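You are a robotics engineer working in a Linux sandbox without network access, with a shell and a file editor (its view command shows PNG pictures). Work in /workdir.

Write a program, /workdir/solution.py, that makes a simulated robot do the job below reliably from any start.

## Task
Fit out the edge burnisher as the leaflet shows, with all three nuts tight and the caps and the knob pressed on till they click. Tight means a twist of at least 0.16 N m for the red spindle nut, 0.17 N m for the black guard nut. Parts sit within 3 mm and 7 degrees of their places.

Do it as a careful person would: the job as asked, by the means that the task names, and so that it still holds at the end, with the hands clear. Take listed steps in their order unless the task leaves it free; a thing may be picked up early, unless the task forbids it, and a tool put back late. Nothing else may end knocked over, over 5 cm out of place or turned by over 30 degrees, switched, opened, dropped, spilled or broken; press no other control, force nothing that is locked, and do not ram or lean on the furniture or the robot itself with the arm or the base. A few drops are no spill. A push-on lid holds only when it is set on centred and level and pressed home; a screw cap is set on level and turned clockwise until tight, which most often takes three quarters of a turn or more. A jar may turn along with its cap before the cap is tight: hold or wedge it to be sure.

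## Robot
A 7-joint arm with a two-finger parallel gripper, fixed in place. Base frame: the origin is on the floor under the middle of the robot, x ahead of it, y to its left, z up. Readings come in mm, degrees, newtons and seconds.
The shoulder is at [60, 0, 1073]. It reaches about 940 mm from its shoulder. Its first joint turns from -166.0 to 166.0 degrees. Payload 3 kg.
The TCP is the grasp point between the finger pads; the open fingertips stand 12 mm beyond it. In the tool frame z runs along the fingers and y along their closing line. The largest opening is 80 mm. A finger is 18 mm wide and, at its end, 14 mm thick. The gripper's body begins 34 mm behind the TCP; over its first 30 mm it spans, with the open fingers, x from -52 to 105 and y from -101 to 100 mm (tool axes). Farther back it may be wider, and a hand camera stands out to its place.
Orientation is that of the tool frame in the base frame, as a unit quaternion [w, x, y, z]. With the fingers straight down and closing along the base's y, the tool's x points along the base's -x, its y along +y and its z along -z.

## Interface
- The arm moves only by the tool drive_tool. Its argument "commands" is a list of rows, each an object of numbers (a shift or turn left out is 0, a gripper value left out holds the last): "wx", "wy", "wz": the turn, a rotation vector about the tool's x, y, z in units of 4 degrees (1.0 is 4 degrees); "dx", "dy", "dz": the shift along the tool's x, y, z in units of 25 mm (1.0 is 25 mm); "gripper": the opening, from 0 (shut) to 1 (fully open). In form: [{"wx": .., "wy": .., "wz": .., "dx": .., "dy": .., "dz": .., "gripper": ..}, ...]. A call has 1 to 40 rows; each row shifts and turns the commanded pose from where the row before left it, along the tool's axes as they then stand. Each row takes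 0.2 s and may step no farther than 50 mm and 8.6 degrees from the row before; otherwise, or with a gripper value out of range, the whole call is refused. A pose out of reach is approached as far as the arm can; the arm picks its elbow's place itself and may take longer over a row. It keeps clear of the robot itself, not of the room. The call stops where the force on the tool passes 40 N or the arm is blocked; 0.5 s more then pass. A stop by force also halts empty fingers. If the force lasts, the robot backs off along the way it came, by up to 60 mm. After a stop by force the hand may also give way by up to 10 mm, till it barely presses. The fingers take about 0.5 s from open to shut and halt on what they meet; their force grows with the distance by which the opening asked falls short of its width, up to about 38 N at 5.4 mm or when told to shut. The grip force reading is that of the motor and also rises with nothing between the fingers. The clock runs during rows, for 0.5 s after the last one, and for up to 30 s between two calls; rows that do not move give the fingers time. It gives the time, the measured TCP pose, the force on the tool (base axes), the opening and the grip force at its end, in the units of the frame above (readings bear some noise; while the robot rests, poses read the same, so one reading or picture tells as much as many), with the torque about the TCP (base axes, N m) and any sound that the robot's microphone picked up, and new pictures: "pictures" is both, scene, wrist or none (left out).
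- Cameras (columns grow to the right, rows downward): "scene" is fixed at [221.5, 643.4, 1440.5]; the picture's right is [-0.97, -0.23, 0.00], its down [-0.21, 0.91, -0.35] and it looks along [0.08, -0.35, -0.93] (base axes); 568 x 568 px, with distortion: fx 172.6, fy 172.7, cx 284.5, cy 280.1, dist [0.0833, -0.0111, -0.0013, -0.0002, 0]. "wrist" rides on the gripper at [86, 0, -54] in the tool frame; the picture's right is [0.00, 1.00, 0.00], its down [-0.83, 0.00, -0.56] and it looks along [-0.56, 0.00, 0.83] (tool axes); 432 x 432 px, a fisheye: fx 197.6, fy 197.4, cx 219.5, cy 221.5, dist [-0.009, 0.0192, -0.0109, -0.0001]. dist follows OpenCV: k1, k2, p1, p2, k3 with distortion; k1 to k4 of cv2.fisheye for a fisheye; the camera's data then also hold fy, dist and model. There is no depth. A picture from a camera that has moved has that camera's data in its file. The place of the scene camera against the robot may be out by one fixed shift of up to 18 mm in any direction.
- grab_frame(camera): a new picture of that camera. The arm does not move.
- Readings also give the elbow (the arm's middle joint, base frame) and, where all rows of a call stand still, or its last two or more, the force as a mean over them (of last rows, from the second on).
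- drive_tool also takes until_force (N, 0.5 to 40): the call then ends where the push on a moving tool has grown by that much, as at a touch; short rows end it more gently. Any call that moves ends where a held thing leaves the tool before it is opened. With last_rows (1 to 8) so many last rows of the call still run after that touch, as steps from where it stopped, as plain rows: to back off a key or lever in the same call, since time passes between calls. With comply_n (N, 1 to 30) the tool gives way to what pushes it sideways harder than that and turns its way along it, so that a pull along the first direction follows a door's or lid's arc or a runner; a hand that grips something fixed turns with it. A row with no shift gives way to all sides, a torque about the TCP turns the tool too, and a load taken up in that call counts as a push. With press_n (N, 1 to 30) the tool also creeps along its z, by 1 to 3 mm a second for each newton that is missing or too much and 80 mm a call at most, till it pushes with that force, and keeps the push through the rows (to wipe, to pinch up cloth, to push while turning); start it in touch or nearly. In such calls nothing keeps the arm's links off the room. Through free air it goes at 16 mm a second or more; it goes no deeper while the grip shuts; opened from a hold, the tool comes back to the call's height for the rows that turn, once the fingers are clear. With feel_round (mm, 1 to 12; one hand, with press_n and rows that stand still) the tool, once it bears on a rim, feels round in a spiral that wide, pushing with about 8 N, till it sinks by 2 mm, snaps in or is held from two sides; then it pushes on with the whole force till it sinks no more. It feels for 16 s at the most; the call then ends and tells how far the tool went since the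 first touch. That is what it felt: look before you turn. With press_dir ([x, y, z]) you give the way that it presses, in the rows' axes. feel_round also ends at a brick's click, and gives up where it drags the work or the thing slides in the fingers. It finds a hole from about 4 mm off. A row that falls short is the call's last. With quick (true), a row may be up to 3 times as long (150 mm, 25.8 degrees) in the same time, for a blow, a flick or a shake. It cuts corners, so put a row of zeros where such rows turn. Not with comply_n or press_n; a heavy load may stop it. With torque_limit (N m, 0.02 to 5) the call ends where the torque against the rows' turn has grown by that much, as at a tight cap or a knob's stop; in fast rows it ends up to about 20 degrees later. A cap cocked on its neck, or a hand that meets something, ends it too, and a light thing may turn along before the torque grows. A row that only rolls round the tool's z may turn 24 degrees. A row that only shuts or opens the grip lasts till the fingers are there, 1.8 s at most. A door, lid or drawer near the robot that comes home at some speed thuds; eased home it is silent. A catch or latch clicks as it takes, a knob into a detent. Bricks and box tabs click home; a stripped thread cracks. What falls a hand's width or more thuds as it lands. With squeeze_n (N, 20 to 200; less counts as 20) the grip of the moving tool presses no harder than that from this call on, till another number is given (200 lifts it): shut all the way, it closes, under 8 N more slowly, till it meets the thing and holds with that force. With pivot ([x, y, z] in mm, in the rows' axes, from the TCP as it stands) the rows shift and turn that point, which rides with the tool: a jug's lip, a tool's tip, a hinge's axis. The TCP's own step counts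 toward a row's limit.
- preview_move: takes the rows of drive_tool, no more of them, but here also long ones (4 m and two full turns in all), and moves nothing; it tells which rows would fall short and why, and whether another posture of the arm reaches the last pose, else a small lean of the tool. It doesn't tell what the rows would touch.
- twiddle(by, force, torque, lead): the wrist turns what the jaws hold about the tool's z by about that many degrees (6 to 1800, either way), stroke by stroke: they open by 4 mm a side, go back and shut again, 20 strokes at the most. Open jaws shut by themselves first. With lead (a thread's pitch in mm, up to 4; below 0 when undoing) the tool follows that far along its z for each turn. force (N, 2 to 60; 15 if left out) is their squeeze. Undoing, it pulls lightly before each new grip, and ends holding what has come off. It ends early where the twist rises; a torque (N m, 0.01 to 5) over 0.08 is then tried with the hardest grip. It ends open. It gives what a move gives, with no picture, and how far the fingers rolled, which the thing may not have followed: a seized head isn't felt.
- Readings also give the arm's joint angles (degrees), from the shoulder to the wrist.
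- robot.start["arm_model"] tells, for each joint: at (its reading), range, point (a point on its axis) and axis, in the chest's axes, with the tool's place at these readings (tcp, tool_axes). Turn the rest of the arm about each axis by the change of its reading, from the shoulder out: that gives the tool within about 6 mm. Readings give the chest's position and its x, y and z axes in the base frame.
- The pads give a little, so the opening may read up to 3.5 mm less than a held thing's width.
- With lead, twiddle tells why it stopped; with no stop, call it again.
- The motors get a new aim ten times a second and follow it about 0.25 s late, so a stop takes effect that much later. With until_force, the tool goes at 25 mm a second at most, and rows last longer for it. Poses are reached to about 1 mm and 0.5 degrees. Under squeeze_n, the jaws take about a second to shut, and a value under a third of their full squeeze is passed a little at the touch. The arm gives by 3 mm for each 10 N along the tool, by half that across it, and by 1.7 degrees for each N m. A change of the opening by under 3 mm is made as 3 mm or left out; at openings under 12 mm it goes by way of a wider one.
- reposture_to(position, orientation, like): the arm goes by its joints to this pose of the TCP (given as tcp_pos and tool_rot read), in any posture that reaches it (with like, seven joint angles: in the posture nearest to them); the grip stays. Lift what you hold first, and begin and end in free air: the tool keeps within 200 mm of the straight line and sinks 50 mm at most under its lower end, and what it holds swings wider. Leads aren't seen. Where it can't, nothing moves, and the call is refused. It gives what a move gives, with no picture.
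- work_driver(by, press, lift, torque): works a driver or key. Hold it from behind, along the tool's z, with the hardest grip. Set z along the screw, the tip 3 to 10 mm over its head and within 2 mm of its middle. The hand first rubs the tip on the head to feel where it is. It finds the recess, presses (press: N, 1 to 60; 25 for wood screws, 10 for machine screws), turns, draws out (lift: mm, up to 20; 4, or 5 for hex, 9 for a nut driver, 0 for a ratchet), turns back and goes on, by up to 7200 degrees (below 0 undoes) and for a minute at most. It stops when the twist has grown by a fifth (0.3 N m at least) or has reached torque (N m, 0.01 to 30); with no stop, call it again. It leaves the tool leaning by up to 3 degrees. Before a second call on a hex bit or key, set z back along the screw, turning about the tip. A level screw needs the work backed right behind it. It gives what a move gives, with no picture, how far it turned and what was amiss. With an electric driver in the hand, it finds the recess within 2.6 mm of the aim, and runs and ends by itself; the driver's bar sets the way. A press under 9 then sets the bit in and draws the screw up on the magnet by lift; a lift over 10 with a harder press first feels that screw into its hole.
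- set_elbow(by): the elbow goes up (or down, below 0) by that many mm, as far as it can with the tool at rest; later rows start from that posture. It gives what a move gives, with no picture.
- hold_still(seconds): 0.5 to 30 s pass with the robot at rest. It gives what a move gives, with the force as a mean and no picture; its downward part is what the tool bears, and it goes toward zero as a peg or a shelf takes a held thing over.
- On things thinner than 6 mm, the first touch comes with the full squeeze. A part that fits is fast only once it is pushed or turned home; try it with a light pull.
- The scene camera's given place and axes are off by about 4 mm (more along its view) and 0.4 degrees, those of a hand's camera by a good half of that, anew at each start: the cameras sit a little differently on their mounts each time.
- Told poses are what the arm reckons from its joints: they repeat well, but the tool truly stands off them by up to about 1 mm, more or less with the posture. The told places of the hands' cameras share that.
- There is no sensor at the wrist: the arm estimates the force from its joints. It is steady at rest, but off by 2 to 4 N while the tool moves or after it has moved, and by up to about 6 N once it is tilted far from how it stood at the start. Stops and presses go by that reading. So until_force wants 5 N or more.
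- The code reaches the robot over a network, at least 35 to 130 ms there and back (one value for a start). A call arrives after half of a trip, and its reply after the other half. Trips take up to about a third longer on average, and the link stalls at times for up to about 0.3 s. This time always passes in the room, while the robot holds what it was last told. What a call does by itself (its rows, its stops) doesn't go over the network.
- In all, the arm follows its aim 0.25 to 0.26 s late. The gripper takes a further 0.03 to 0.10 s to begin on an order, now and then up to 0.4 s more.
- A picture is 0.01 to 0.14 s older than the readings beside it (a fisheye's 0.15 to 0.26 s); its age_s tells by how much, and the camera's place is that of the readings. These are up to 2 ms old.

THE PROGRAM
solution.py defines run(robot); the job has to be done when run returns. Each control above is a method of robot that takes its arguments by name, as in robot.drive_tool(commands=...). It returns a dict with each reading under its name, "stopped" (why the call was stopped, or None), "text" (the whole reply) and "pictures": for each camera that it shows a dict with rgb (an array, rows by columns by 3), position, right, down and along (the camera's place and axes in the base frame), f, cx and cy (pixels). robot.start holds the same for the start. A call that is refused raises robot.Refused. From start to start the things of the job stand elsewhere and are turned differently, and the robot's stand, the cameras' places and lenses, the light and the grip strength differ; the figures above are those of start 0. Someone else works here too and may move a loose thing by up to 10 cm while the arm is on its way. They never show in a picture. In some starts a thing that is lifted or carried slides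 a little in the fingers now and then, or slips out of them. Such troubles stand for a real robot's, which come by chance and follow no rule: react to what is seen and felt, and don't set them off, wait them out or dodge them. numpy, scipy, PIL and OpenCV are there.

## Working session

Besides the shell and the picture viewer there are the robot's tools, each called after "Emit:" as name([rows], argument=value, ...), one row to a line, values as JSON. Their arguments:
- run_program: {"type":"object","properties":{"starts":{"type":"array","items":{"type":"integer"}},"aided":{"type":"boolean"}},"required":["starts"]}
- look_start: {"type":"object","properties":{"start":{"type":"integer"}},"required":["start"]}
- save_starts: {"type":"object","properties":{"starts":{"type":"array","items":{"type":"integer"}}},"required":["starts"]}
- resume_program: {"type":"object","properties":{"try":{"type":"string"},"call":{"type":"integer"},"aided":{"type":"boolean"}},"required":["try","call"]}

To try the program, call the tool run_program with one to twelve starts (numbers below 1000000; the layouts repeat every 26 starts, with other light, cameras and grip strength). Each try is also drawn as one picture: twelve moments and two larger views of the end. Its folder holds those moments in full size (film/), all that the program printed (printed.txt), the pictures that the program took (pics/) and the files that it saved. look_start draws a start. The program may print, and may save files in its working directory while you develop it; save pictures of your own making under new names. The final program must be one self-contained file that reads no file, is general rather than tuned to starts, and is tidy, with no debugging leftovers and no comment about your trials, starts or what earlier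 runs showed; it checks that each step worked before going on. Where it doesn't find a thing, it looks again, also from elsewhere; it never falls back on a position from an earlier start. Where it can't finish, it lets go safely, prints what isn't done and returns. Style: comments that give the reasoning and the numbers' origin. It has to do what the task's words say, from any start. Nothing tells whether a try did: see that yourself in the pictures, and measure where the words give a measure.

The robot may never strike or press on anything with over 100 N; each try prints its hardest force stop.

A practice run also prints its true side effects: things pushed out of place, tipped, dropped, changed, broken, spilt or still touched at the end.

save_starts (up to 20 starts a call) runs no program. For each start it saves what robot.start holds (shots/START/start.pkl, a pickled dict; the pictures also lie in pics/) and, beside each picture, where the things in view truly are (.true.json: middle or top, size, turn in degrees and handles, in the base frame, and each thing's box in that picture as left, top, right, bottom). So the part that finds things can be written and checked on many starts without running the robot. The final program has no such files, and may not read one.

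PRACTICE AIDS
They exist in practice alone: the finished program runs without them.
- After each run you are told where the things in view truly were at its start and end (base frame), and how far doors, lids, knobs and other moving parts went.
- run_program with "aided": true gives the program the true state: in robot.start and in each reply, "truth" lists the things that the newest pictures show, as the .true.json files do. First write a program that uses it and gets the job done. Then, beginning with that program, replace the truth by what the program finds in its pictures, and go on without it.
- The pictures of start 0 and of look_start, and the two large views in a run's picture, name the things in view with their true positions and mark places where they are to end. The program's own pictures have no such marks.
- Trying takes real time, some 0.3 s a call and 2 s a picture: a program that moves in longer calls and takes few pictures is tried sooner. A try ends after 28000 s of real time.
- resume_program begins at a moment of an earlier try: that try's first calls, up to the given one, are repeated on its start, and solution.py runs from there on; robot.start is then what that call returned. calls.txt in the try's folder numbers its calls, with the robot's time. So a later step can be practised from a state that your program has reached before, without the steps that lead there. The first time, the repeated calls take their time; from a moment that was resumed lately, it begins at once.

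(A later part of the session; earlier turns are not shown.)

```bash
cd /workdir; ls; wc -l src/*.py; cat src/g_job.py
```

```text
dev
pics
runs
shots
solution.py
src
src_036
src_039
src_044
start0
   82 src/a_geo.py
  196 src/b_arm.py
  191 src/c_view.py
  262 src/d_parts.py
  122 src/e_find.py
  109 src/f_bench.py
  700 src/g_job.py
   48 src/t_dev.py
 1710 total


# ---------------------------------------------------------------- the job

# The leaflet's steps. Heights are those of the part's foot above the burnisher's top: where it first
# meets its seat, how low the hand takes it, and where it ends.
Step = namedtuple("Step", "kind spot entry low home")
STEPS = ([Step(PAN, (0, -44.5), -51, -51, -52)]
         + [Step(kind, SPINDLE, 108, max(home, 67), home)
            for kind, home in ((COLLAR, 0), (FELT, 10), (SPACER, 26), (DARK, 36), (PALE, 58), (FLANGE, 80))]
         + [Step(RED_NUT, SPINDLE, 108, 97, 89), Step(GUARD, GUARD_SEAT, 18, 0, 0)]
         + [Step(NUT, stud, 18, 10, 3.3) for stud in STUDS]
         + [Step(AXLE, hole, 0, -19, -19) for hole in AXLE_HOLES]
         + [Step(SPOOL, hole, 47, 8, 8) for hole in AXLE_HOLES]
         + [Step(CAP, hole, 47, 40, 40) for hole in AXLE_HOLES]
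         + [Step(KNOB, SHAFT, 11, 0.5, 0.5), Step(SOCKET, RECESS, 0, -20, -20), Step(WAX, RECESS, 16, -16, -16)])
PAN_START, PAN_STOP = (0, -127), (0, -63)                                   # just short of the slot, and nearly in
LANE = Kind("lane", [box(-50, 50, -190, -71, -60, 0)])                      # what the pan sweeps on its way in
NUT_DOWN = 2380                                                             # degrees; a guard nut is down in 6.4 turns at most
LEANS = (0, 12, -12, 22, -22, 30, -30, 38, -38, 46, 55)
Plan = namedtuple("Plan", "score grip lean pick place")


class Job:
    def __init__(self, robot):
        self.arm = Arm(robot)
        self.bench = Bench(self.arm)
        self.mount = np.zeros(6)
        self.burnisher = None
        self.steps = list(STEPS)            # those still to do
        self.held = self.plan = None        # the part in the hand, in the hand's frame, and how it is held
        self.reached = None                 # the hand's pose at the seat, once the present step's part may have got there
        self.wound = 0                      # degrees by which it has been screwed on

    def look(self):
        return self.arm.picture().remount(self.mount)

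    # ---- getting about

    def travel(self, p, axes, opening=None):
        """Up, across at the lowest height that clears everything by a good margin, and down."""
        arm, load = self.arm, None
        if self.held:
            x, y, a, b, r, low, high = self.held.kind.solids.T
            corners = (x - a - r).min(), (x + a + r).max(), (y - b - r).min(), (y + b + r).max(), 0, high.max()
            load = self.held.world(skin(*corners, 12)) @ hand_axes(0, self.plan.lean)
        legs = self.route(p, axes, max(arm.width, opening or 0), load)
        arm.follow(legs[0])
        arm.straighten()
        arm.follow(legs[0][-1:] + legs[1], opening=opening, rest=True)

    def route(self, p, axes, opening, load):
        """Far out and close in, the wrist has little room to turn, so the turns are made at a middling
        distance, and with the hand upright if a leaning one would run out of reach or flip the wrist."""
        arm, routes = self.arm, []
        a, d = arm.polar(arm.p, arm.axes), arm.polar(p, axes)
        for low, high in (([400, -270, -90], [700, 270, 90]), ([450, -100, 0], [620, 190, 0])):
            b, c = a.copy(), d.copy()
            for stop in (b, c):
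                stop[[1, 3, 4]] = np.clip(stop[[1, 3, 4]], low, high)
            for z in np.arange(max(a[2], d[2]), max(a[2] + 1, 1120), 15):
                legs = [arm.arc([np.r_[s[:2], z, s[3:]] for s in stops]) for stops in ((a, b, c), (c, d))]
                legs[0][:0] = [(at_height(arm.p, z), arm.axes)] * 2
                ps, turns = map(np.array, zip(*legs[0], *legs[1]))
                if self.bench.clearance(ps, turns, opening, self.bench.things, load).min() > 32:
                    _, _, q, room = arm.posture(ps, turns)
                    ease = min(room.min() - min(room[0], room[-1], 8), 30 - abs(np.diff(q, axis=0)).max())
                    routes.append((ease, [legs[0], legs[1] + legs[1][-1:] + [(p, axes)]]))
                    break
            if routes and routes[-1][0] > -1:
                break
        if not routes:
            raise Trouble("there is no free way")
        if len(routes) > 1 or routes[0][0] <= -1: log('route', [r[0] for r in routes], a, d)
        return max(routes, key=lambda route: route[0])[1]

    # ---- finding things

    def find_burnisher(self):
        """Looks from where the arm is, then all along the bench, until it sees the burnisher from above.
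        Its outline, seen with the hand turned in five ways, also shows how the camera sits on its mount."""
        arm = self.arm
        for turn in (None, 0, 45, -45, 90, -90):
            if turn is not None:
                self.travel(*arm.from_polar(np.clip(arm.front + turn, -100, 100), 520, 1080, 0, 0))
            guess = find_burnisher(self.look())
            if not guess:
                continue
            out = bearing(guess.p - arm.shoulder)
            self.travel(at_height(guess.p - 30 * heading(out), 1050), hand_axes(out))
            views = [self.look()]
            guess = find_burnisher(views[0])
            if guess and guess.refit(views, 9) > 0.3:
                break
        else:
            raise Trouble("the burnisher is not in sight")
        for yaw in (-100, -30, 40, 110, 180):
            self.travel(at_height(guess.p, 945), hand_axes(out + yaw))
            views.append(self.look())
        self.burnisher = guess
        self.bench.fixed = [guess]
        self.calibrate(views, (8, 6, 4, 2.5))
        return views

    def calibrate(self, views, reaches):
        result, _ = fit(views, BURNISHER.outline, self.burnisher.pose, [10, 10, 0, 3, 0, 0], reaches, self.mount)
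        self.burnisher.pose, self.mount = result[:6], result[6:]
        for view in views:
            view.remount(self.mount)

    def survey(self, views=(), shift=0):
        """Looks over the whole bench, from two rows of places, and finds all loose things anew."""
        arm, first, views = self.arm, self.bench.spots is None, list(views)
        for y, xs in ((-130, (0, 220, 440)), (130, (440, 220, 0, -220, -440)), (-130, (-440, -220))):
            for x in xs:
                out = at_height(self.burnisher.world([x + shift, y, 0]) - arm.shoulder, 0)
                p = at_height(arm.shoulder + unit(out) * np.clip(flat(out), 380, 740), 980)
                self.travel(p, hand_axes(self.burnisher.yaw + 90), 80.0)
                views.append(self.look())
        if first:
            self.calibrate(views, (4, 2.5, 1.5, 1.5))
        survey = Survey(views, self.burnisher)
        if first:
            self.bench.spots = survey.spots()
            self.bench.fixed += filter(None, [survey.leaflet()])
        log('survey', save=(views, self))
        for _ in range(3):      # a false find may have taken the place of the true one
            new = self.bench.identify(survey, [step.kind for step in self.steps])
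            for thing in new: log('new', thing.kind.name, getattr(thing.kind, 'turn', 0), thing.kind.round, thing.pose)
            false = [thing for thing in new if thing.kind is not BLOCK and not self.look_closer(thing, views)]
            for thing in false:
                self.bench.refute(thing)
            if not false:
                break

    def can_look(self, thing, p, axes, opening):
        return (self.arm.posture(p, axes)[3] > 2 and not self.bench.hidden(thing, p + axes @ LENS)
                and self.bench.clearance(p[None], axes[None], opening, self.bench.things)[0] > 20)

    def look_round(self, thing, count):
        """Pictures of a part from low down, with the hand staying over the bench, since a wall may stand at its end.
        As it is not yet sure how the part rests, it is given room for the greatest height that it may have."""
        arm, bench, part, views = self.arm, self.bench, thing.kind.upright, []
        solids = thing.kind.solids.copy()
        solids[:, 6] = max(kind.height for kind in (part, *FALLS[part]))
        bench.fixed.append(Thing(Kind("room", solids), thing.p, thing.yaw))
        try:
            for side in thing.yaw + np.array([90, 270, 180, 0]):
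                tries = [(thing.p + rise * UP - (part.radius + back) * heading(side + turn), hand_axes(side + turn))
                         for back, rise in ((57, 70), (57, 100), (57, 130), (125, 130)) for turn in (0, 25, -25)]
                for p, axes in tries if len(views) < count else ():
                    if self.can_look(thing, p, axes, 80) and abs(self.burnisher.local(p + 105 * axes[:, 0])[0]) < 650:
                        self.travel(p, axes, 80.0)
                        views += bench.views_of(thing, [self.look()])
                        break
        finally:
            bench.fixed.pop()
        return views

    def look_closer(self, thing, from_above=()):
        """From above, a part's head is hard to tell from its foot. This corrects how it lies or stands,
        and returns False if the part is not there at all. One view alone is too easily misread."""
        small = thing.kind.upright.round
        views = self.look_round(thing, 2 if small else 4)
        views += self.bench.views_of(thing, from_above)[:2 * (len(views) == 1)]
        best, share = thing.best_reading(views, 6 if small else 9, 1 if from_above else 1.25) if views else (thing, 1)
        log('closer', share, views=views, thing=best)
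        if share > 0.2:
            thing.kind, thing.pose = best.kind, best.pose
        return share > 0.2

    def find(self, kind):
        for shift in (None, 80, -80):
            if shift:
                self.survey(shift=shift)
            parts = [thing for thing in self.bench.loose if thing.kind.upright is kind]
            if parts:
                return min(parts, key=lambda part: (part.kind is not kind, flat(part.p - self.arm.shoulder)))
        raise Trouble(f"no {kind.name} is in sight")

    # ---- planning

    def seat(self, step, z, spot=None):
        return Thing(step.kind, self.burnisher.world([*(spot or step.spot), z]), self.burnisher.yaw)

    def best_plan(self, part, way, grips, things):
        """The best way to hold a part both where it is and along `way`. The lean has to be the same at
        both ends, and so has the direction unless the part is round."""
        best, things = Plan(-1, *[None] * 4), [t for t in things if t is not part]
        for lean in LEANS:
            for grip in grips:
                if best.score >= 18.5 - 0.1 * abs(lean):
                    return best
                picks = self.bench.poses([part], grip, lean, things)
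                places = self.bench.poses(way, grip, lean, things) if way else picks
                if part.kind.round:
                    picks, places = ([max(poses, key=lambda q: q.score - 0.005 * abs(self.arm.polar(q.p, q.axes)[3] - 45))]
                                     for poses in (picks, places))
                for pick, place in zip(picks, places):
                    score = min(pick.score, place.score)
                    if score > 0 and max(score - 0.1 * abs(lean), 0.1) > best.score:
                        best = Plan(max(score - 0.1 * abs(lean), 0.1), grip, lean, pick, place)
        return best

    def free_spots(self, part):
        """Poses on open bench for a part, the roomiest and nearest first."""
        spots, kind = self.bench.spots, part.kind
        things = [t for t in self.bench.things if t is not part] + [Thing(LANE, self.burnisher.p, self.burnisher.yaw)]
        room = np.min([gaps(t.local(spots), t.kind.solids)[0].min(1) for t in things], 0) - kind.radius
        reach = np.hypot(*(spots - self.arm.shoulder)[:, :2].T)
        merit = np.minimum(room, 60) - 0.02 * np.linalg.norm(spots - part.p, axis=1) - 0.3 * np.maximum(abs(reach - 540) - 130, 0)
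        merit[room < 15] = -np.inf
        for _ in range(8):
            best = spots[np.argmax(merit)]
            if merit.max() > -np.inf:
                yield from (Thing(kind, best, part.yaw + turn) for turn in ((0,) if kind.round else (0, 45, -45, 90, -90, 135, -135, 180)))
            merit[np.linalg.norm(spots - best, axis=1) < 70] = -np.inf

    def make_plan(self, part, way, grips, busy=()):
        """A plan, after moving any loose parts that stand in the way; None if that does not help."""
        bench, busy = self.bench, [part, *busy]
        for _ in range(4):
            plan = self.best_plan(part, way, grips, bench.things)
            if plan.score > 0:
                return plan
            movable = [t for t in bench.loose if t.kind.grips and t not in busy]
            plan = self.best_plan(part, way, grips, [t for t in bench.things if t not in movable])
            if plan.score < 0:
                break
            self.move_aside(min(movable, key=lambda t: min(
                bench.clearance(q.p[None], q.axes[None], plan.grip.opening, [t])[0] for q in plan[3:])), busy=busy)
        return None

    def parking(self, part, grip, lean):
        """A free spot where a part can be set down in a given grip, and the hand's pose there; or None."""
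        for spot in self.free_spots(part):
            place = max(self.bench.poses([spot], grip, lean, self.bench.things), key=lambda pose: pose.score)
            if place.score > 0:
                return spot, place
        return None

    def righting(self, part, things):
        """A plan for a fallen part: taken with the hand leaning toward its top, and set down with the hand
        leaning the other way. At -30 degrees the camera comes close to the bench, at 50 the plug."""
        kind, grip = part.kind, part.kind.grips[0]
        ground = Thing(Kind("ground", [tier(kind.upright.radius + abs(kind.upright.grips[0].y), -5, 0)]), part.p)
        for turn in np.linspace(kind.turn, kind.turn - kind.spare, 3):
            for lean in (-26, 46, -30, 50, -20, -40):
                hold = grip if kind.round else grip._replace(yaws=[90 if lean > 0 else 270])
                pick = max(self.bench.poses([part], hold, lean, [t for t in things if t is not part]), key=lambda pose: pose.score)
                after = lean - np.sign(lean) * turn
                hold = Grip(0, 0, max(kind.depth - fingertip(after) - 3, 1.5), range(0, 360, 10), grip.width)
                parking = pick.score > 0 and self.parking(ground, hold, after)
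                if parking:
                    return Plan(pick.score, grip, lean, pick, parking[1])
        return None

    def fitting(self, way):
        """A test of whether a part can be taken along `way`."""
        return lambda part, things: self.best_plan(part, way, part.kind.grips[:1], things).score > 0

    def move_aside(self, part, onward=None, busy=()):
        """Sets a part down on open bench; with `onward`, at a spot that passes this test."""
< truncated lines 284-417 >
...move_aside(part, self.righting)
        self.pick(part, plan)
        self.travel(plan.place.p + 28 * UP, plan.place.axes)
        arm.touch(-28 * UP, step=1.5)
        log('stand', plan.lean, yaw_and_lean(plan.place.axes), arm.p[2] - plan.place.p[2], 'w', arm.width)
        origin, frame = self.hand_frame()
        middle = origin + frame @ self.held.world(part.kind.middle)
        self.let_go()
        arm.go(arm.p + 50 * UP, step=15)
        upright = part.kind.upright
        part = Thing(FALLS[upright][0] if part.kind.on_head else upright, at_height(middle, TABLE),
                     yaw_and_lean(arm.axes)[0] - 90 * np.sign(plan.lean))
        self.bench.loose.append(part)
        if not self.look_closer(part):
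            self.bench.loose.remove(part)
            self.survey()

    # ---- fitting

    def burnisher_in(self, view):
        """The burnisher as it appears from here: the arm's own small errors then drop out."""
        here = copy.copy(self.burnisher)
        here.refit([view], 0, (1, 1, 0.7, 0.15, 0, 0))
        return here

    def line_up(self, step, z, spot=None):
        """Takes the held part to a height over its seat, by a picture that shows both it and the burnisher."""
        self.travel(*self.hand_for(self.seat(step, z + 10, spot))[:2])
        view = self.look()
        self.check_held(view)
        here = self.burnisher_in(view)
        log('deck', self.burnisher.local(here.p), here.yaw - self.burnisher.yaw)
        self.arm.settle(*self.hand_for(Thing(step.kind, here.world([*(spot or step.spot), z]), here.yaw)))
        return here

    def insert(self, step):
        """Lowers the held part onto its seat, and feels for the seat if it lands on the rim."""
        arm = self.arm
        for _ in range(2):
            here = self.line_up(step, step.entry + 3)
            log('aim', here.local(self.foot()) - [*step.spot, 0])
            for feel in (False, True):
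                if feel:
                    arm.press(10, feel_round=4)
                    log('felt', here.local(self.foot()) - [*step.spot, 0])
                hit = arm.touch(min(step.low - 0.5 - here.local(self.foot())[2], -0.5) * UP)
                log('down', hit, here.local(self.foot()) - [*step.spot, 0], 'F', arm.reply['contact_force'])
                if not self.grips(self.plan.grip):
                    raise Trouble(f"the {step.kind.name} has slipped")
                if here.local(self.foot())[2] < max(step.entry - 4, step.low + 5):
                    return
            arm.go(arm.p + 10 * UP)
        raise Trouble(f"the {step.kind.name} does not go on")

    def slide_pan(self, step):
        """Slides the pan nearly in and then pushes it home by the end of its handle: that way
        even a leaning hand stays off the housing."""
        arm = self.arm
        here = self.line_up(step, step.entry, PAN_START)
        way = heading(here.yaw + 90)
        hit = arm.touch((PAN_STOP[1] - here.local(self.foot())[1]) * way, step=3)
        log('slid', hit, here.local(self.foot()), 'F', arm.reply['contact_force'])
        if hit or not self.grips(self.plan.grip):
            arm.go(arm.p + (PAN_START[1] - here.local(self.foot())[1]) * way, step=10)
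            raise Trouble("the pan does not go in")
        self.let_go()
        arm.go(arm.p - 22 * way, step=10)
        arm.jaws(0)
        start = arm.p       # 6 mm from the handle, less with a lean, and the pan has 18 mm to go
        for force in (7, 15):
            hit = arm.touch(start + 33 * way - arm.p, force)
            log('pushed', hit, (arm.p - start) @ way, 'lean', self.plan.lean)
        home = hit and (arm.p - start) @ way > 19
        arm.go(arm.p - 8 * way)
        if not home:
            raise Trouble("the pan does not go home")

    def release(self, step):
        """The hand cannot follow a part far down the spindle, so it feels whether the part has slid on
        by itself. One that has stuck is lifted a little, which squares it up, and let go again."""
        arm, grip = self.arm, self.plan.grip
        fall = self.burnisher.local(self.foot())[2] - step.home
        self.let_go()
        for _ in range(4):
            if fall < step.kind.height - grip.tips + 4:
                return
            arm.jaws(grip.width - 7)
            stuck = self.grips(grip)
            if stuck:
                log('STUCK')
                arm.go(arm.p + 2 * UP)
            arm.jaws(grip.opening)
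            if not stuck:
                return
        raise Trouble(f"the {step.kind.name} is stuck on the spindle")

    def press_home(self, step):
        """Pushes on its top with the fingertips shut: between the pads it would slide before it clicks."""
        arm, kind = self.arm, step.kind
        grip = kind.grips[0]._replace(tips=kind.height + 2, width=0)
        plan = self.best_plan(self.seat(step, step.home), [], [grip], self.bench.things)
        if plan.score < 0:
            raise Trouble(f"there is no room to press the {kind.name} on")
        p, axes = plan.pick.p - at_height(plan.pick.axes @ [-9 * np.sign(plan.lean), 0, 12], 0), plan.pick.axes
        self.travel(p + 20 * UP, axes, 40.0)
        p = p + self.burnisher_in(self.look()).world([*step.spot, 0]) - self.seat(step, 0).p
        arm.jaws(0)
        arm.settle(p + 6 * UP, axes, np.zeros(3))
        arm.touch(-10 * UP, step=1)
        for force in (15, 22, 30, 30):
            if not self.clicked():
                arm.press(force)
                log('press', force, 'lean', plan.lean, 'z', arm.p[2] - p[2], arm.sounds, 'F', arm.reply['contact_force'])
        arm.go(arm.p + 30 * UP, step=10)
        arm.jaws(40.0)
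        if not self.clicked():
            raise Trouble(f"the {kind.name} does not click")

    def clicked(self):
        return any("snap" in sound or "click" in sound for sound in self.arm.sounds)

    def tighten_red(self, step):
        arm, grip = self.arm, RED_NUT.grips[0]
        pose = max(self.bench.poses([self.seat(step, step.low)], grip, 0, self.bench.fixed),
                   key=lambda q: -abs(arm.polar(q.p, q.axes)[3] - 45))
        self.travel(pose.p + 25 * UP, pose.axes, grip.opening)
        arm.settle(pose.p + 2 * UP, pose.axes, np.zeros(3))
        for _ in range(6):
            reply = arm.note(arm.robot.twiddle(by=720, force=20, torque=0.25, lead=2))
            arm.adopt()
            log('twiddle', arm.p[2], reply['stopped'], reply['fingers rolled'])
            if reply["stopped"]:
                break
        arm.go(arm.p + 30 * UP, step=15, rest=True)
        if "rose to the torque" not in (reply["stopped"] or ""):
            raise Trouble("the spindle nut does not come tight")

    def tighten_black(self, step):
        """The guard and the wheels leave the hand no room to spin, so it leans away from them and turns
        the nut in strokes about the stud. The torque reading wanders, so the turns are counted as well: once
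        the nut has to be down, it counts as tight when the twist has grown by 0.3 N m in three strokes.
        Each stroke starts with open fingers, which puts the joints' friction into the baseline."""
        arm, grip = self.arm, NUT.grips[0]._replace(yaws=range(0, 360, 5), tips=4.5)
        strokes = []
        for lean in (-25, -20, -15, 20, 25, 30, 35):
            poses = self.bench.poses([self.seat(step, step.home)], grip, lean, self.bench.things)
            for i in range(len(poses)):
                run = next(n for n in range(25) if n == 24 or poses[(i - n) % len(poses)].score < 7)
                strokes.append((run, [poses[(i - n) % len(poses)] for n in range(run)]))
        count, poses = max(strokes, key=lambda stroke: stroke[0])
        log('stroke', count * 5 - 5, yaw_and_lean(poses[0].axes))
        if count < 7:
            raise Trouble("there is no room to turn the guard nut")
        self.travel(poses[0].p + 25 * UP, poses[0].axes, grip.opening)
        p = poses[0].p + self.burnisher_in(self.look()).world([*step.spot, 0]) - self.seat(step, 0).p
        if arm.touch(p - arm.p):
            raise Trouble("the hand met something over the guard nut")
        axes, stroke, stops = poses[0].axes, 5 * (count - 1) - 4, 0
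        while stops < 3 and self.wound < 2 * NUT_DOWN:
            arm.follow([(p, axes), (p, rotz(-4) @ axes)], rest=True)
            arm.pinch(grip.width, 200)
            if not self.grips(grip):
                raise Trouble("the fingers did not close on the guard nut")
            turn = min(stroke, NUT_DOWN - self.wound)
            if turn <= 0:
                turn, hit = stroke, arm.wind(p, rotz(-4 - min(36, stroke)) @ axes, 0.3)
                stops = stops + 1 if hit else max(stops - 1, 0)
            if not stops:
                arm.follow([(p, rotz(-4 - turn) @ axes)])
                self.wound += turn
            arm.jaws(grip.opening - 3)
        log('turns', self.wound / 360, 'z', arm.measured()[0][2] - p[2])
        arm.go(arm.p + 25 * UP, step=15, rest=True)
        if stops < 3:
            raise Trouble("the guard nut does not come tight")

    def way(self, step):
        """The lowest poses that the hand takes a part to."""
        return [self.seat(step, step.low, spot) for spot in ((PAN_START, PAN_STOP) if step.kind is PAN else (None,))]

    def make_room(self):
        """Moves the parts that would be out of the hand's reach once the steps before theirs are done."""
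        bench, built = self.bench, []
        for step in self.steps:
            for part in [t for t in bench.loose if t.kind is step.kind]:
                now, then = (self.best_plan(part, [], part.kind.grips, bench.fixed + more).score for more in ([], built))
                if then < min(7, now - 1):
                    self.move_aside(part, self.fitting(self.way(step)))
            built.append(self.seat(step, step.home))

    def place(self, step):
        arm, bench, kind, way = self.arm, self.bench, step.kind, self.way(step)
        if kind is PAN:
            lane = Thing(LANE, self.burnisher.p, self.burnisher.yaw)
            for thing in list(bench.loose):
                if thing.kind is not PAN and lane.overlaps(thing):
                    self.move_aside(thing)
        for _ in range(8):
            part = self.find(kind)
            if part.kind is kind:
                break
            self.stand_up(part)
        else:
            raise Trouble(f"the {kind.name} does not stand up")
        plan = self.make_plan(part, way, kind.grips[:1])
        if not plan:
            part = self.move_aside(part, self.fitting(way))
            plan = self.make_plan(part, way, kind.grips[:1])
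        if not plan:
            raise Trouble(f"there is no room to fit the {kind.name}")
        self.pick(part, plan)
        arm.sounds.clear()
        if kind is PAN:
            self.slide_pan(step)
        else:
            self.insert(step)
            self.release(step)
        self.reached = plan.place
        arm.go(arm.p + 30 * UP, step=15, rest=True)

    def finish(self, step):
        kind = step.kind
        if kind is RED_NUT:
            self.tighten_red(step)
        elif kind is NUT:
            self.tighten_black(step)
        elif kind in (CAP, KNOB) and not self.clicked():
            self.press_home(step)
        if kind is not PAN and not self.seated(step):
            raise Trouble(f"the {kind.name} is not seen on its seat")

    def seated(self, step):
        """Whether a picture shows the part at home: no higher up, and by its edges or at least its colour."""
        view, part = self.look(), self.seat(step, step.home)
        rise = part.stray(view, np.arange(5, max(step.entry - step.home, 5) + 2, 0.5)[:, None] * UP)
        share = part.refit([view], 0, (0.5, 0.5, 1, 0.2, 0, 0))
        log('height', rise[2], share, part.off_colour([view]), views=[view], thing=part)
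        return not rise.any() and share > (0.05 if part.off_colour([view]) < 0.8 else 0.22)

    def free_hand(self):
        """Sets down what the hand still holds, or else opens it and lifts it."""
        arm = self.arm
        if self.held:
            arm.jaws(0)
        if self.held and arm.width > 1.5:
            arm.go(arm.p + 15 * UP, step=15)
            return self.put_back()
        self.held = None
        arm.jaws(arm.opening or min(80, arm.width + 8))
        arm.go(arm.p + 30 * UP, step=15)

    def recover(self, step, trouble):
        """Frees the hand and looks the bench over. Tells whether the step's part has to be on its seat,
        because it was let go or lost over there and is nowhere else."""
        bench = self.bench
        if self.held and max(flat(p - self.seat(step, 0).p) for p in (self.arm.p, self.plan.place.p)) < 30:
            self.reached = self.plan.place
        if isinstance(trouble, OutOfReach):
            self.arm.untangle()
        self.free_hand()
        if bench.spots is None or isinstance(trouble, Misjudged):
            return False
        bench.loose = [thing for thing in bench.loose if thing.kind.upright is not step.kind]
        self.survey()
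        missing = Counter(s.kind for s in self.steps) - Counter(thing.kind.upright for thing in bench.loose)
        log('resurvey', [k.name for k in missing] or '')
        if not (self.reached and step.kind in missing):
            return False
        self.travel(self.reached.p + 45 * UP, self.reached.axes, step.kind.grips[0].opening)
        return True

    def do(self, step):
        """Does a step, starting over from a fresh look after any trouble."""
        trouble, self.reached, self.wound = None, None, 0
        for _ in range(8):
            try:
                log('==', step.kind.name)
                fresh, placed = trouble or self.bench.spots is None, trouble and self.recover(step, trouble)
                if self.bench.spots is None:
                    self.survey(self.find_burnisher())
                    log('found', len(self.bench.loose), 'mount', self.mount)
                if not placed:
                    if fresh:
                        self.make_room()
                    self.wound = 0
                    self.place(step)
                return self.finish(step)
            except Trouble as new:
                trouble = new
                log(f"TROUBLE {step.kind.name}: {trouble}", 'at', self.arm.p, yaw_and_lean(self.arm.axes), self.arm.reply['joint angles'])
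        raise trouble

    def run(self):
        try:
            while self.steps:
                self.do(self.steps[0])
                step = self.steps.pop(0)
                self.bench.fixed.append(self.seat(step, step.home))
        except (Trouble, self.arm.robot.Refused) as trouble:
            print(f"Stopped: {trouble}. Not done: " + ", ".join(step.kind.name for step in self.steps))
            with suppress(Trouble):
                self.free_hand()
        with suppress(Trouble):
            self.arm.go(at_height(self.arm.p, max(self.arm.p[2], 1000)))
```

```bash
cd /workdir; sed -n 280,420p src/g_job.py
```

```text
        raise Trouble(f"the hand cannot get at the {part.kind.name}")

    # ---- handling

    def hand_frame(self):
        """A frame that rides with the hand and is level while the hand keeps its lean."""
        p, axes = self.arm.measured()
        return p, axes @ hand_axes(0, self.plan.lean).T

    def foot(self):
        """Where the held part's foot is."""
        origin, frame = self.hand_frame()
        return origin + frame @ self.held.p

    def hand_for(self, goal):
        """The tool's pose that puts the held part at `goal`, and the part's foot in the tool's frame."""
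        level, yaw = hand_axes(0, self.plan.lean), yaw_and_lean(self.plan.place.axes)[0]
        frame = rotz(yaw + self.held.yaw if goal.kind.round else goal.yaw) @ turned(self.held.pose).T
        return goal.p - frame @ self.held.p, frame @ level, self.held.p @ level

    def grips(self, grip):
        """The pads give, so the opening reads a little under the width. In a rough grip, any hold will do."""
        return (1 if grip.rough else grip.width - 3.5) < self.arm.width < grip.width + 2.5

    def pick(self, part, plan):
        arm, kind, grip, axes = self.arm, part.kind, plan.grip, plan.pick.axes
        # First look along the fingers' direction, from above any loose thing, if the arm can get there.
        over = at_height(plan.pick.p, max(TABLE + 115, plan.pick.p[2] + 45))
        sight = part.p - axes[:, 2] * (over[2] - LENS[2] - part.p[2]) / -axes[2, 2] - axes @ LENS
        tries = [q + rise * UP for rise in (0, 30, 60, 100) for q in (at_height(sight, over[2]), over)]
        self.travel(next((q for q in tries if self.can_look(part, q, axes, grip.opening)), tries[-1]), axes, grip.opening)
        views, before = [self.look()], part.pose.copy()
        share = part.refit(views, 6)
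        log('look', kind.name, 'share', share, 'colour', part.off_colour(views), 'moved', part.pose - before, views=views, thing=part)
        if share < 0.12 or part.off_colour(views) > 3:
            self.bench.refute(part)
            raise Trouble(f"the {kind.name} is not where it was")
        p = part.world(grip.point(plan.lean))
        axes = rotz(part.yaw - before[3]) @ axes
        # It may be moved at the last moment, so look again just before the fingers go down, and then once
        # more between them, which gives its height against the hand as well.
        self.travel(at_height(p, over[2] - 15), axes)
        arm.go(at_height(p, min(arm.p[2], part.p[2] + kind.height + fingertip(plan.lean) + 45)), step=10, rest=True)
        views.append(self.look())
        share = copy.copy(part).refit(views[1:], 0)
        log('near', share, part.off_colour(views[1:]), views=views[1:], thing=part)
        if share < 0.06 and not self.bench.hidden(part, views[1].p):
            raise Trouble(f"the {kind.name} has been moved")
        if arm.touch(p - arm.p, step=5):
            raise Trouble(f"the hand met something over the {kind.name}")
        views[1:] = [view for view in (views[1], self.look()) if not self.bench.hidden(part, view.p)]
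        if not kind.upright.round:
            best, _ = part.best_reading(views, 3)
            if best.kind is not kind or abs(wrap(best.yaw - part.yaw)) > 45:
                part.kind, part.pose = best.kind, best.pose
                raise Misjudged(f"the {kind.name} stands another way round")
        part.refit(views, 0, (1, 1, 0.7, 1, 0, 0))
        arm.pinch(grip.width, kind.squeeze)
        log('grip', 'z', part.p[2], 'w', arm.width, 'lean', plan.lean, 'score', plan.pick.score, plan.place.score, views=views[2:], thing=part)
        if not self.grips(grip):
            self.bench.refute(part)
            raise Trouble(f"the fingers did not close on the {kind.name}")
        self.bench.loose.remove(part)
        self.plan = plan
        origin, frame = self.hand_frame()
        self.held = Thing(kind, (part.p - origin) @ frame, part.yaw - bearing(frame[:, 0]))
        # The closing fingers centre the part and square it up.
        self.held.pose[3] = self.held.yaw if kind.round else 90 * round(self.held.yaw / 90)
        self.held.pose[5] = Rotation.align_vectors([frame[2]], [UP])[0].as_rotvec(degrees=True)[1]
        self.held.pose[1] -= self.held.world([grip.x, grip.y, grip.tips])[1]
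        arm.go(arm.p + 25 * UP, step=10)

    def check_held(self, view):
        """Finds the part in the hand anew. If it has slid, it has done so downward."""
        held, view = self.held, view.seen_from(*self.hand_frame())
        if not self.grips(self.plan.grip):
            raise Trouble(f"the {held.kind.name} has slipped")
        slide = held.stray(view, np.arange(-12, -1, 0.5)[:, None] * UP) if held.kind is not PAN else np.zeros(3)
        held.pose[:3] += slide
        held.refit([view], 0, (0.3, 0.5, 0.3, 0.5, 0.3, 0.3))
        log('check', 'SLID' * int(slide.any()), 'w', self.arm.width, views=[view], thing=held)
        if -slide[2] > (held.kind.height - self.plan.grip.tips) / 2:
            raise Trouble(f"the {held.kind.name} has slid too far in the fingers")

    def let_go(self):
        self.arm.jaws(self.plan.grip.opening)
        self.held = None

    def set_down(self, spot):
        arm = self.arm
        p, axes, _ = self.hand_for(spot)
        self.travel(p + 25 * UP, axes)
        arm.touch(-28 * UP, 5, 1.5)
        log('set', self.foot())
        if not self.grips(self.plan.grip):
            raise Trouble(f"the {spot.kind.name} has slipped")
        spot.pose[:2] = self.foot()[:2]
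        self.let_go()
        arm.go(arm.p + 40 * UP, step=15)
        self.bench.loose.append(spot)
        return spot

    def put_back(self):
        """Sets down what the hand holds, in the grip that it has."""
        held, plan = Thing(self.held.kind, self.foot(), bearing(self.hand_frame()[1][:, 0]) + self.held.yaw), self.plan
        grip = plan.grip if held.kind.round else plan.grip._replace(yaws=[-self.held.yaw])
        parking = self.parking(held, grip, plan.lean)
        if not parking:
            raise Trouble(f"there is no room to set the {held.kind.name} down")
        self.plan = plan._replace(place=parking[1])
        self.set_down(parking[0])

    def stand_up(self, part):
        """Gives a fallen part up to a quarter turn toward upright, and looks how it has come to rest.
        Where there is no room for that, it only moves the part to a spot that has it."""
        arm, plan = self.arm, self.righting(part, self.bench.things)
        if not plan:
            return self.move_aside(part, self.righting)
        self.pick(part, plan)
        self.travel(plan.place.p + 28 * UP, plan.place.axes)
        arm.touch(-28 * UP, step=1.5)
        log('stand', plan.lean, yaw_and_lean(plan.place.axes), arm.p[2] - plan.place.p[2], 'w', arm.width)
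        origin, frame = self.hand_frame()
        middle = origin + frame @ self.held.world(part.kind.middle)
        self.let_go()
        arm.go(arm.p + 50 * UP, step=15)
        upright = part.kind.upright
        part = Thing(FALLS[upright][0] if part.kind.on_head else upright, at_height(middle, TABLE),
                     yaw_and_lean(arm.axes)[0] - 90 * np.sign(plan.lean))
        self.bench.loose.append(part)
        if not self.look_closer(part):
            self.bench.loose.remove(part)
            self.survey()

    # ---- fitting

    def burnisher_in(self, view):
        """The burnisher as it appears from here: the arm's own small errors then drop out."""
        here = copy.copy(self.burnisher)
        here.refit([view], 0, (1, 1, 0.7, 0.15, 0, 0))
        return here
```

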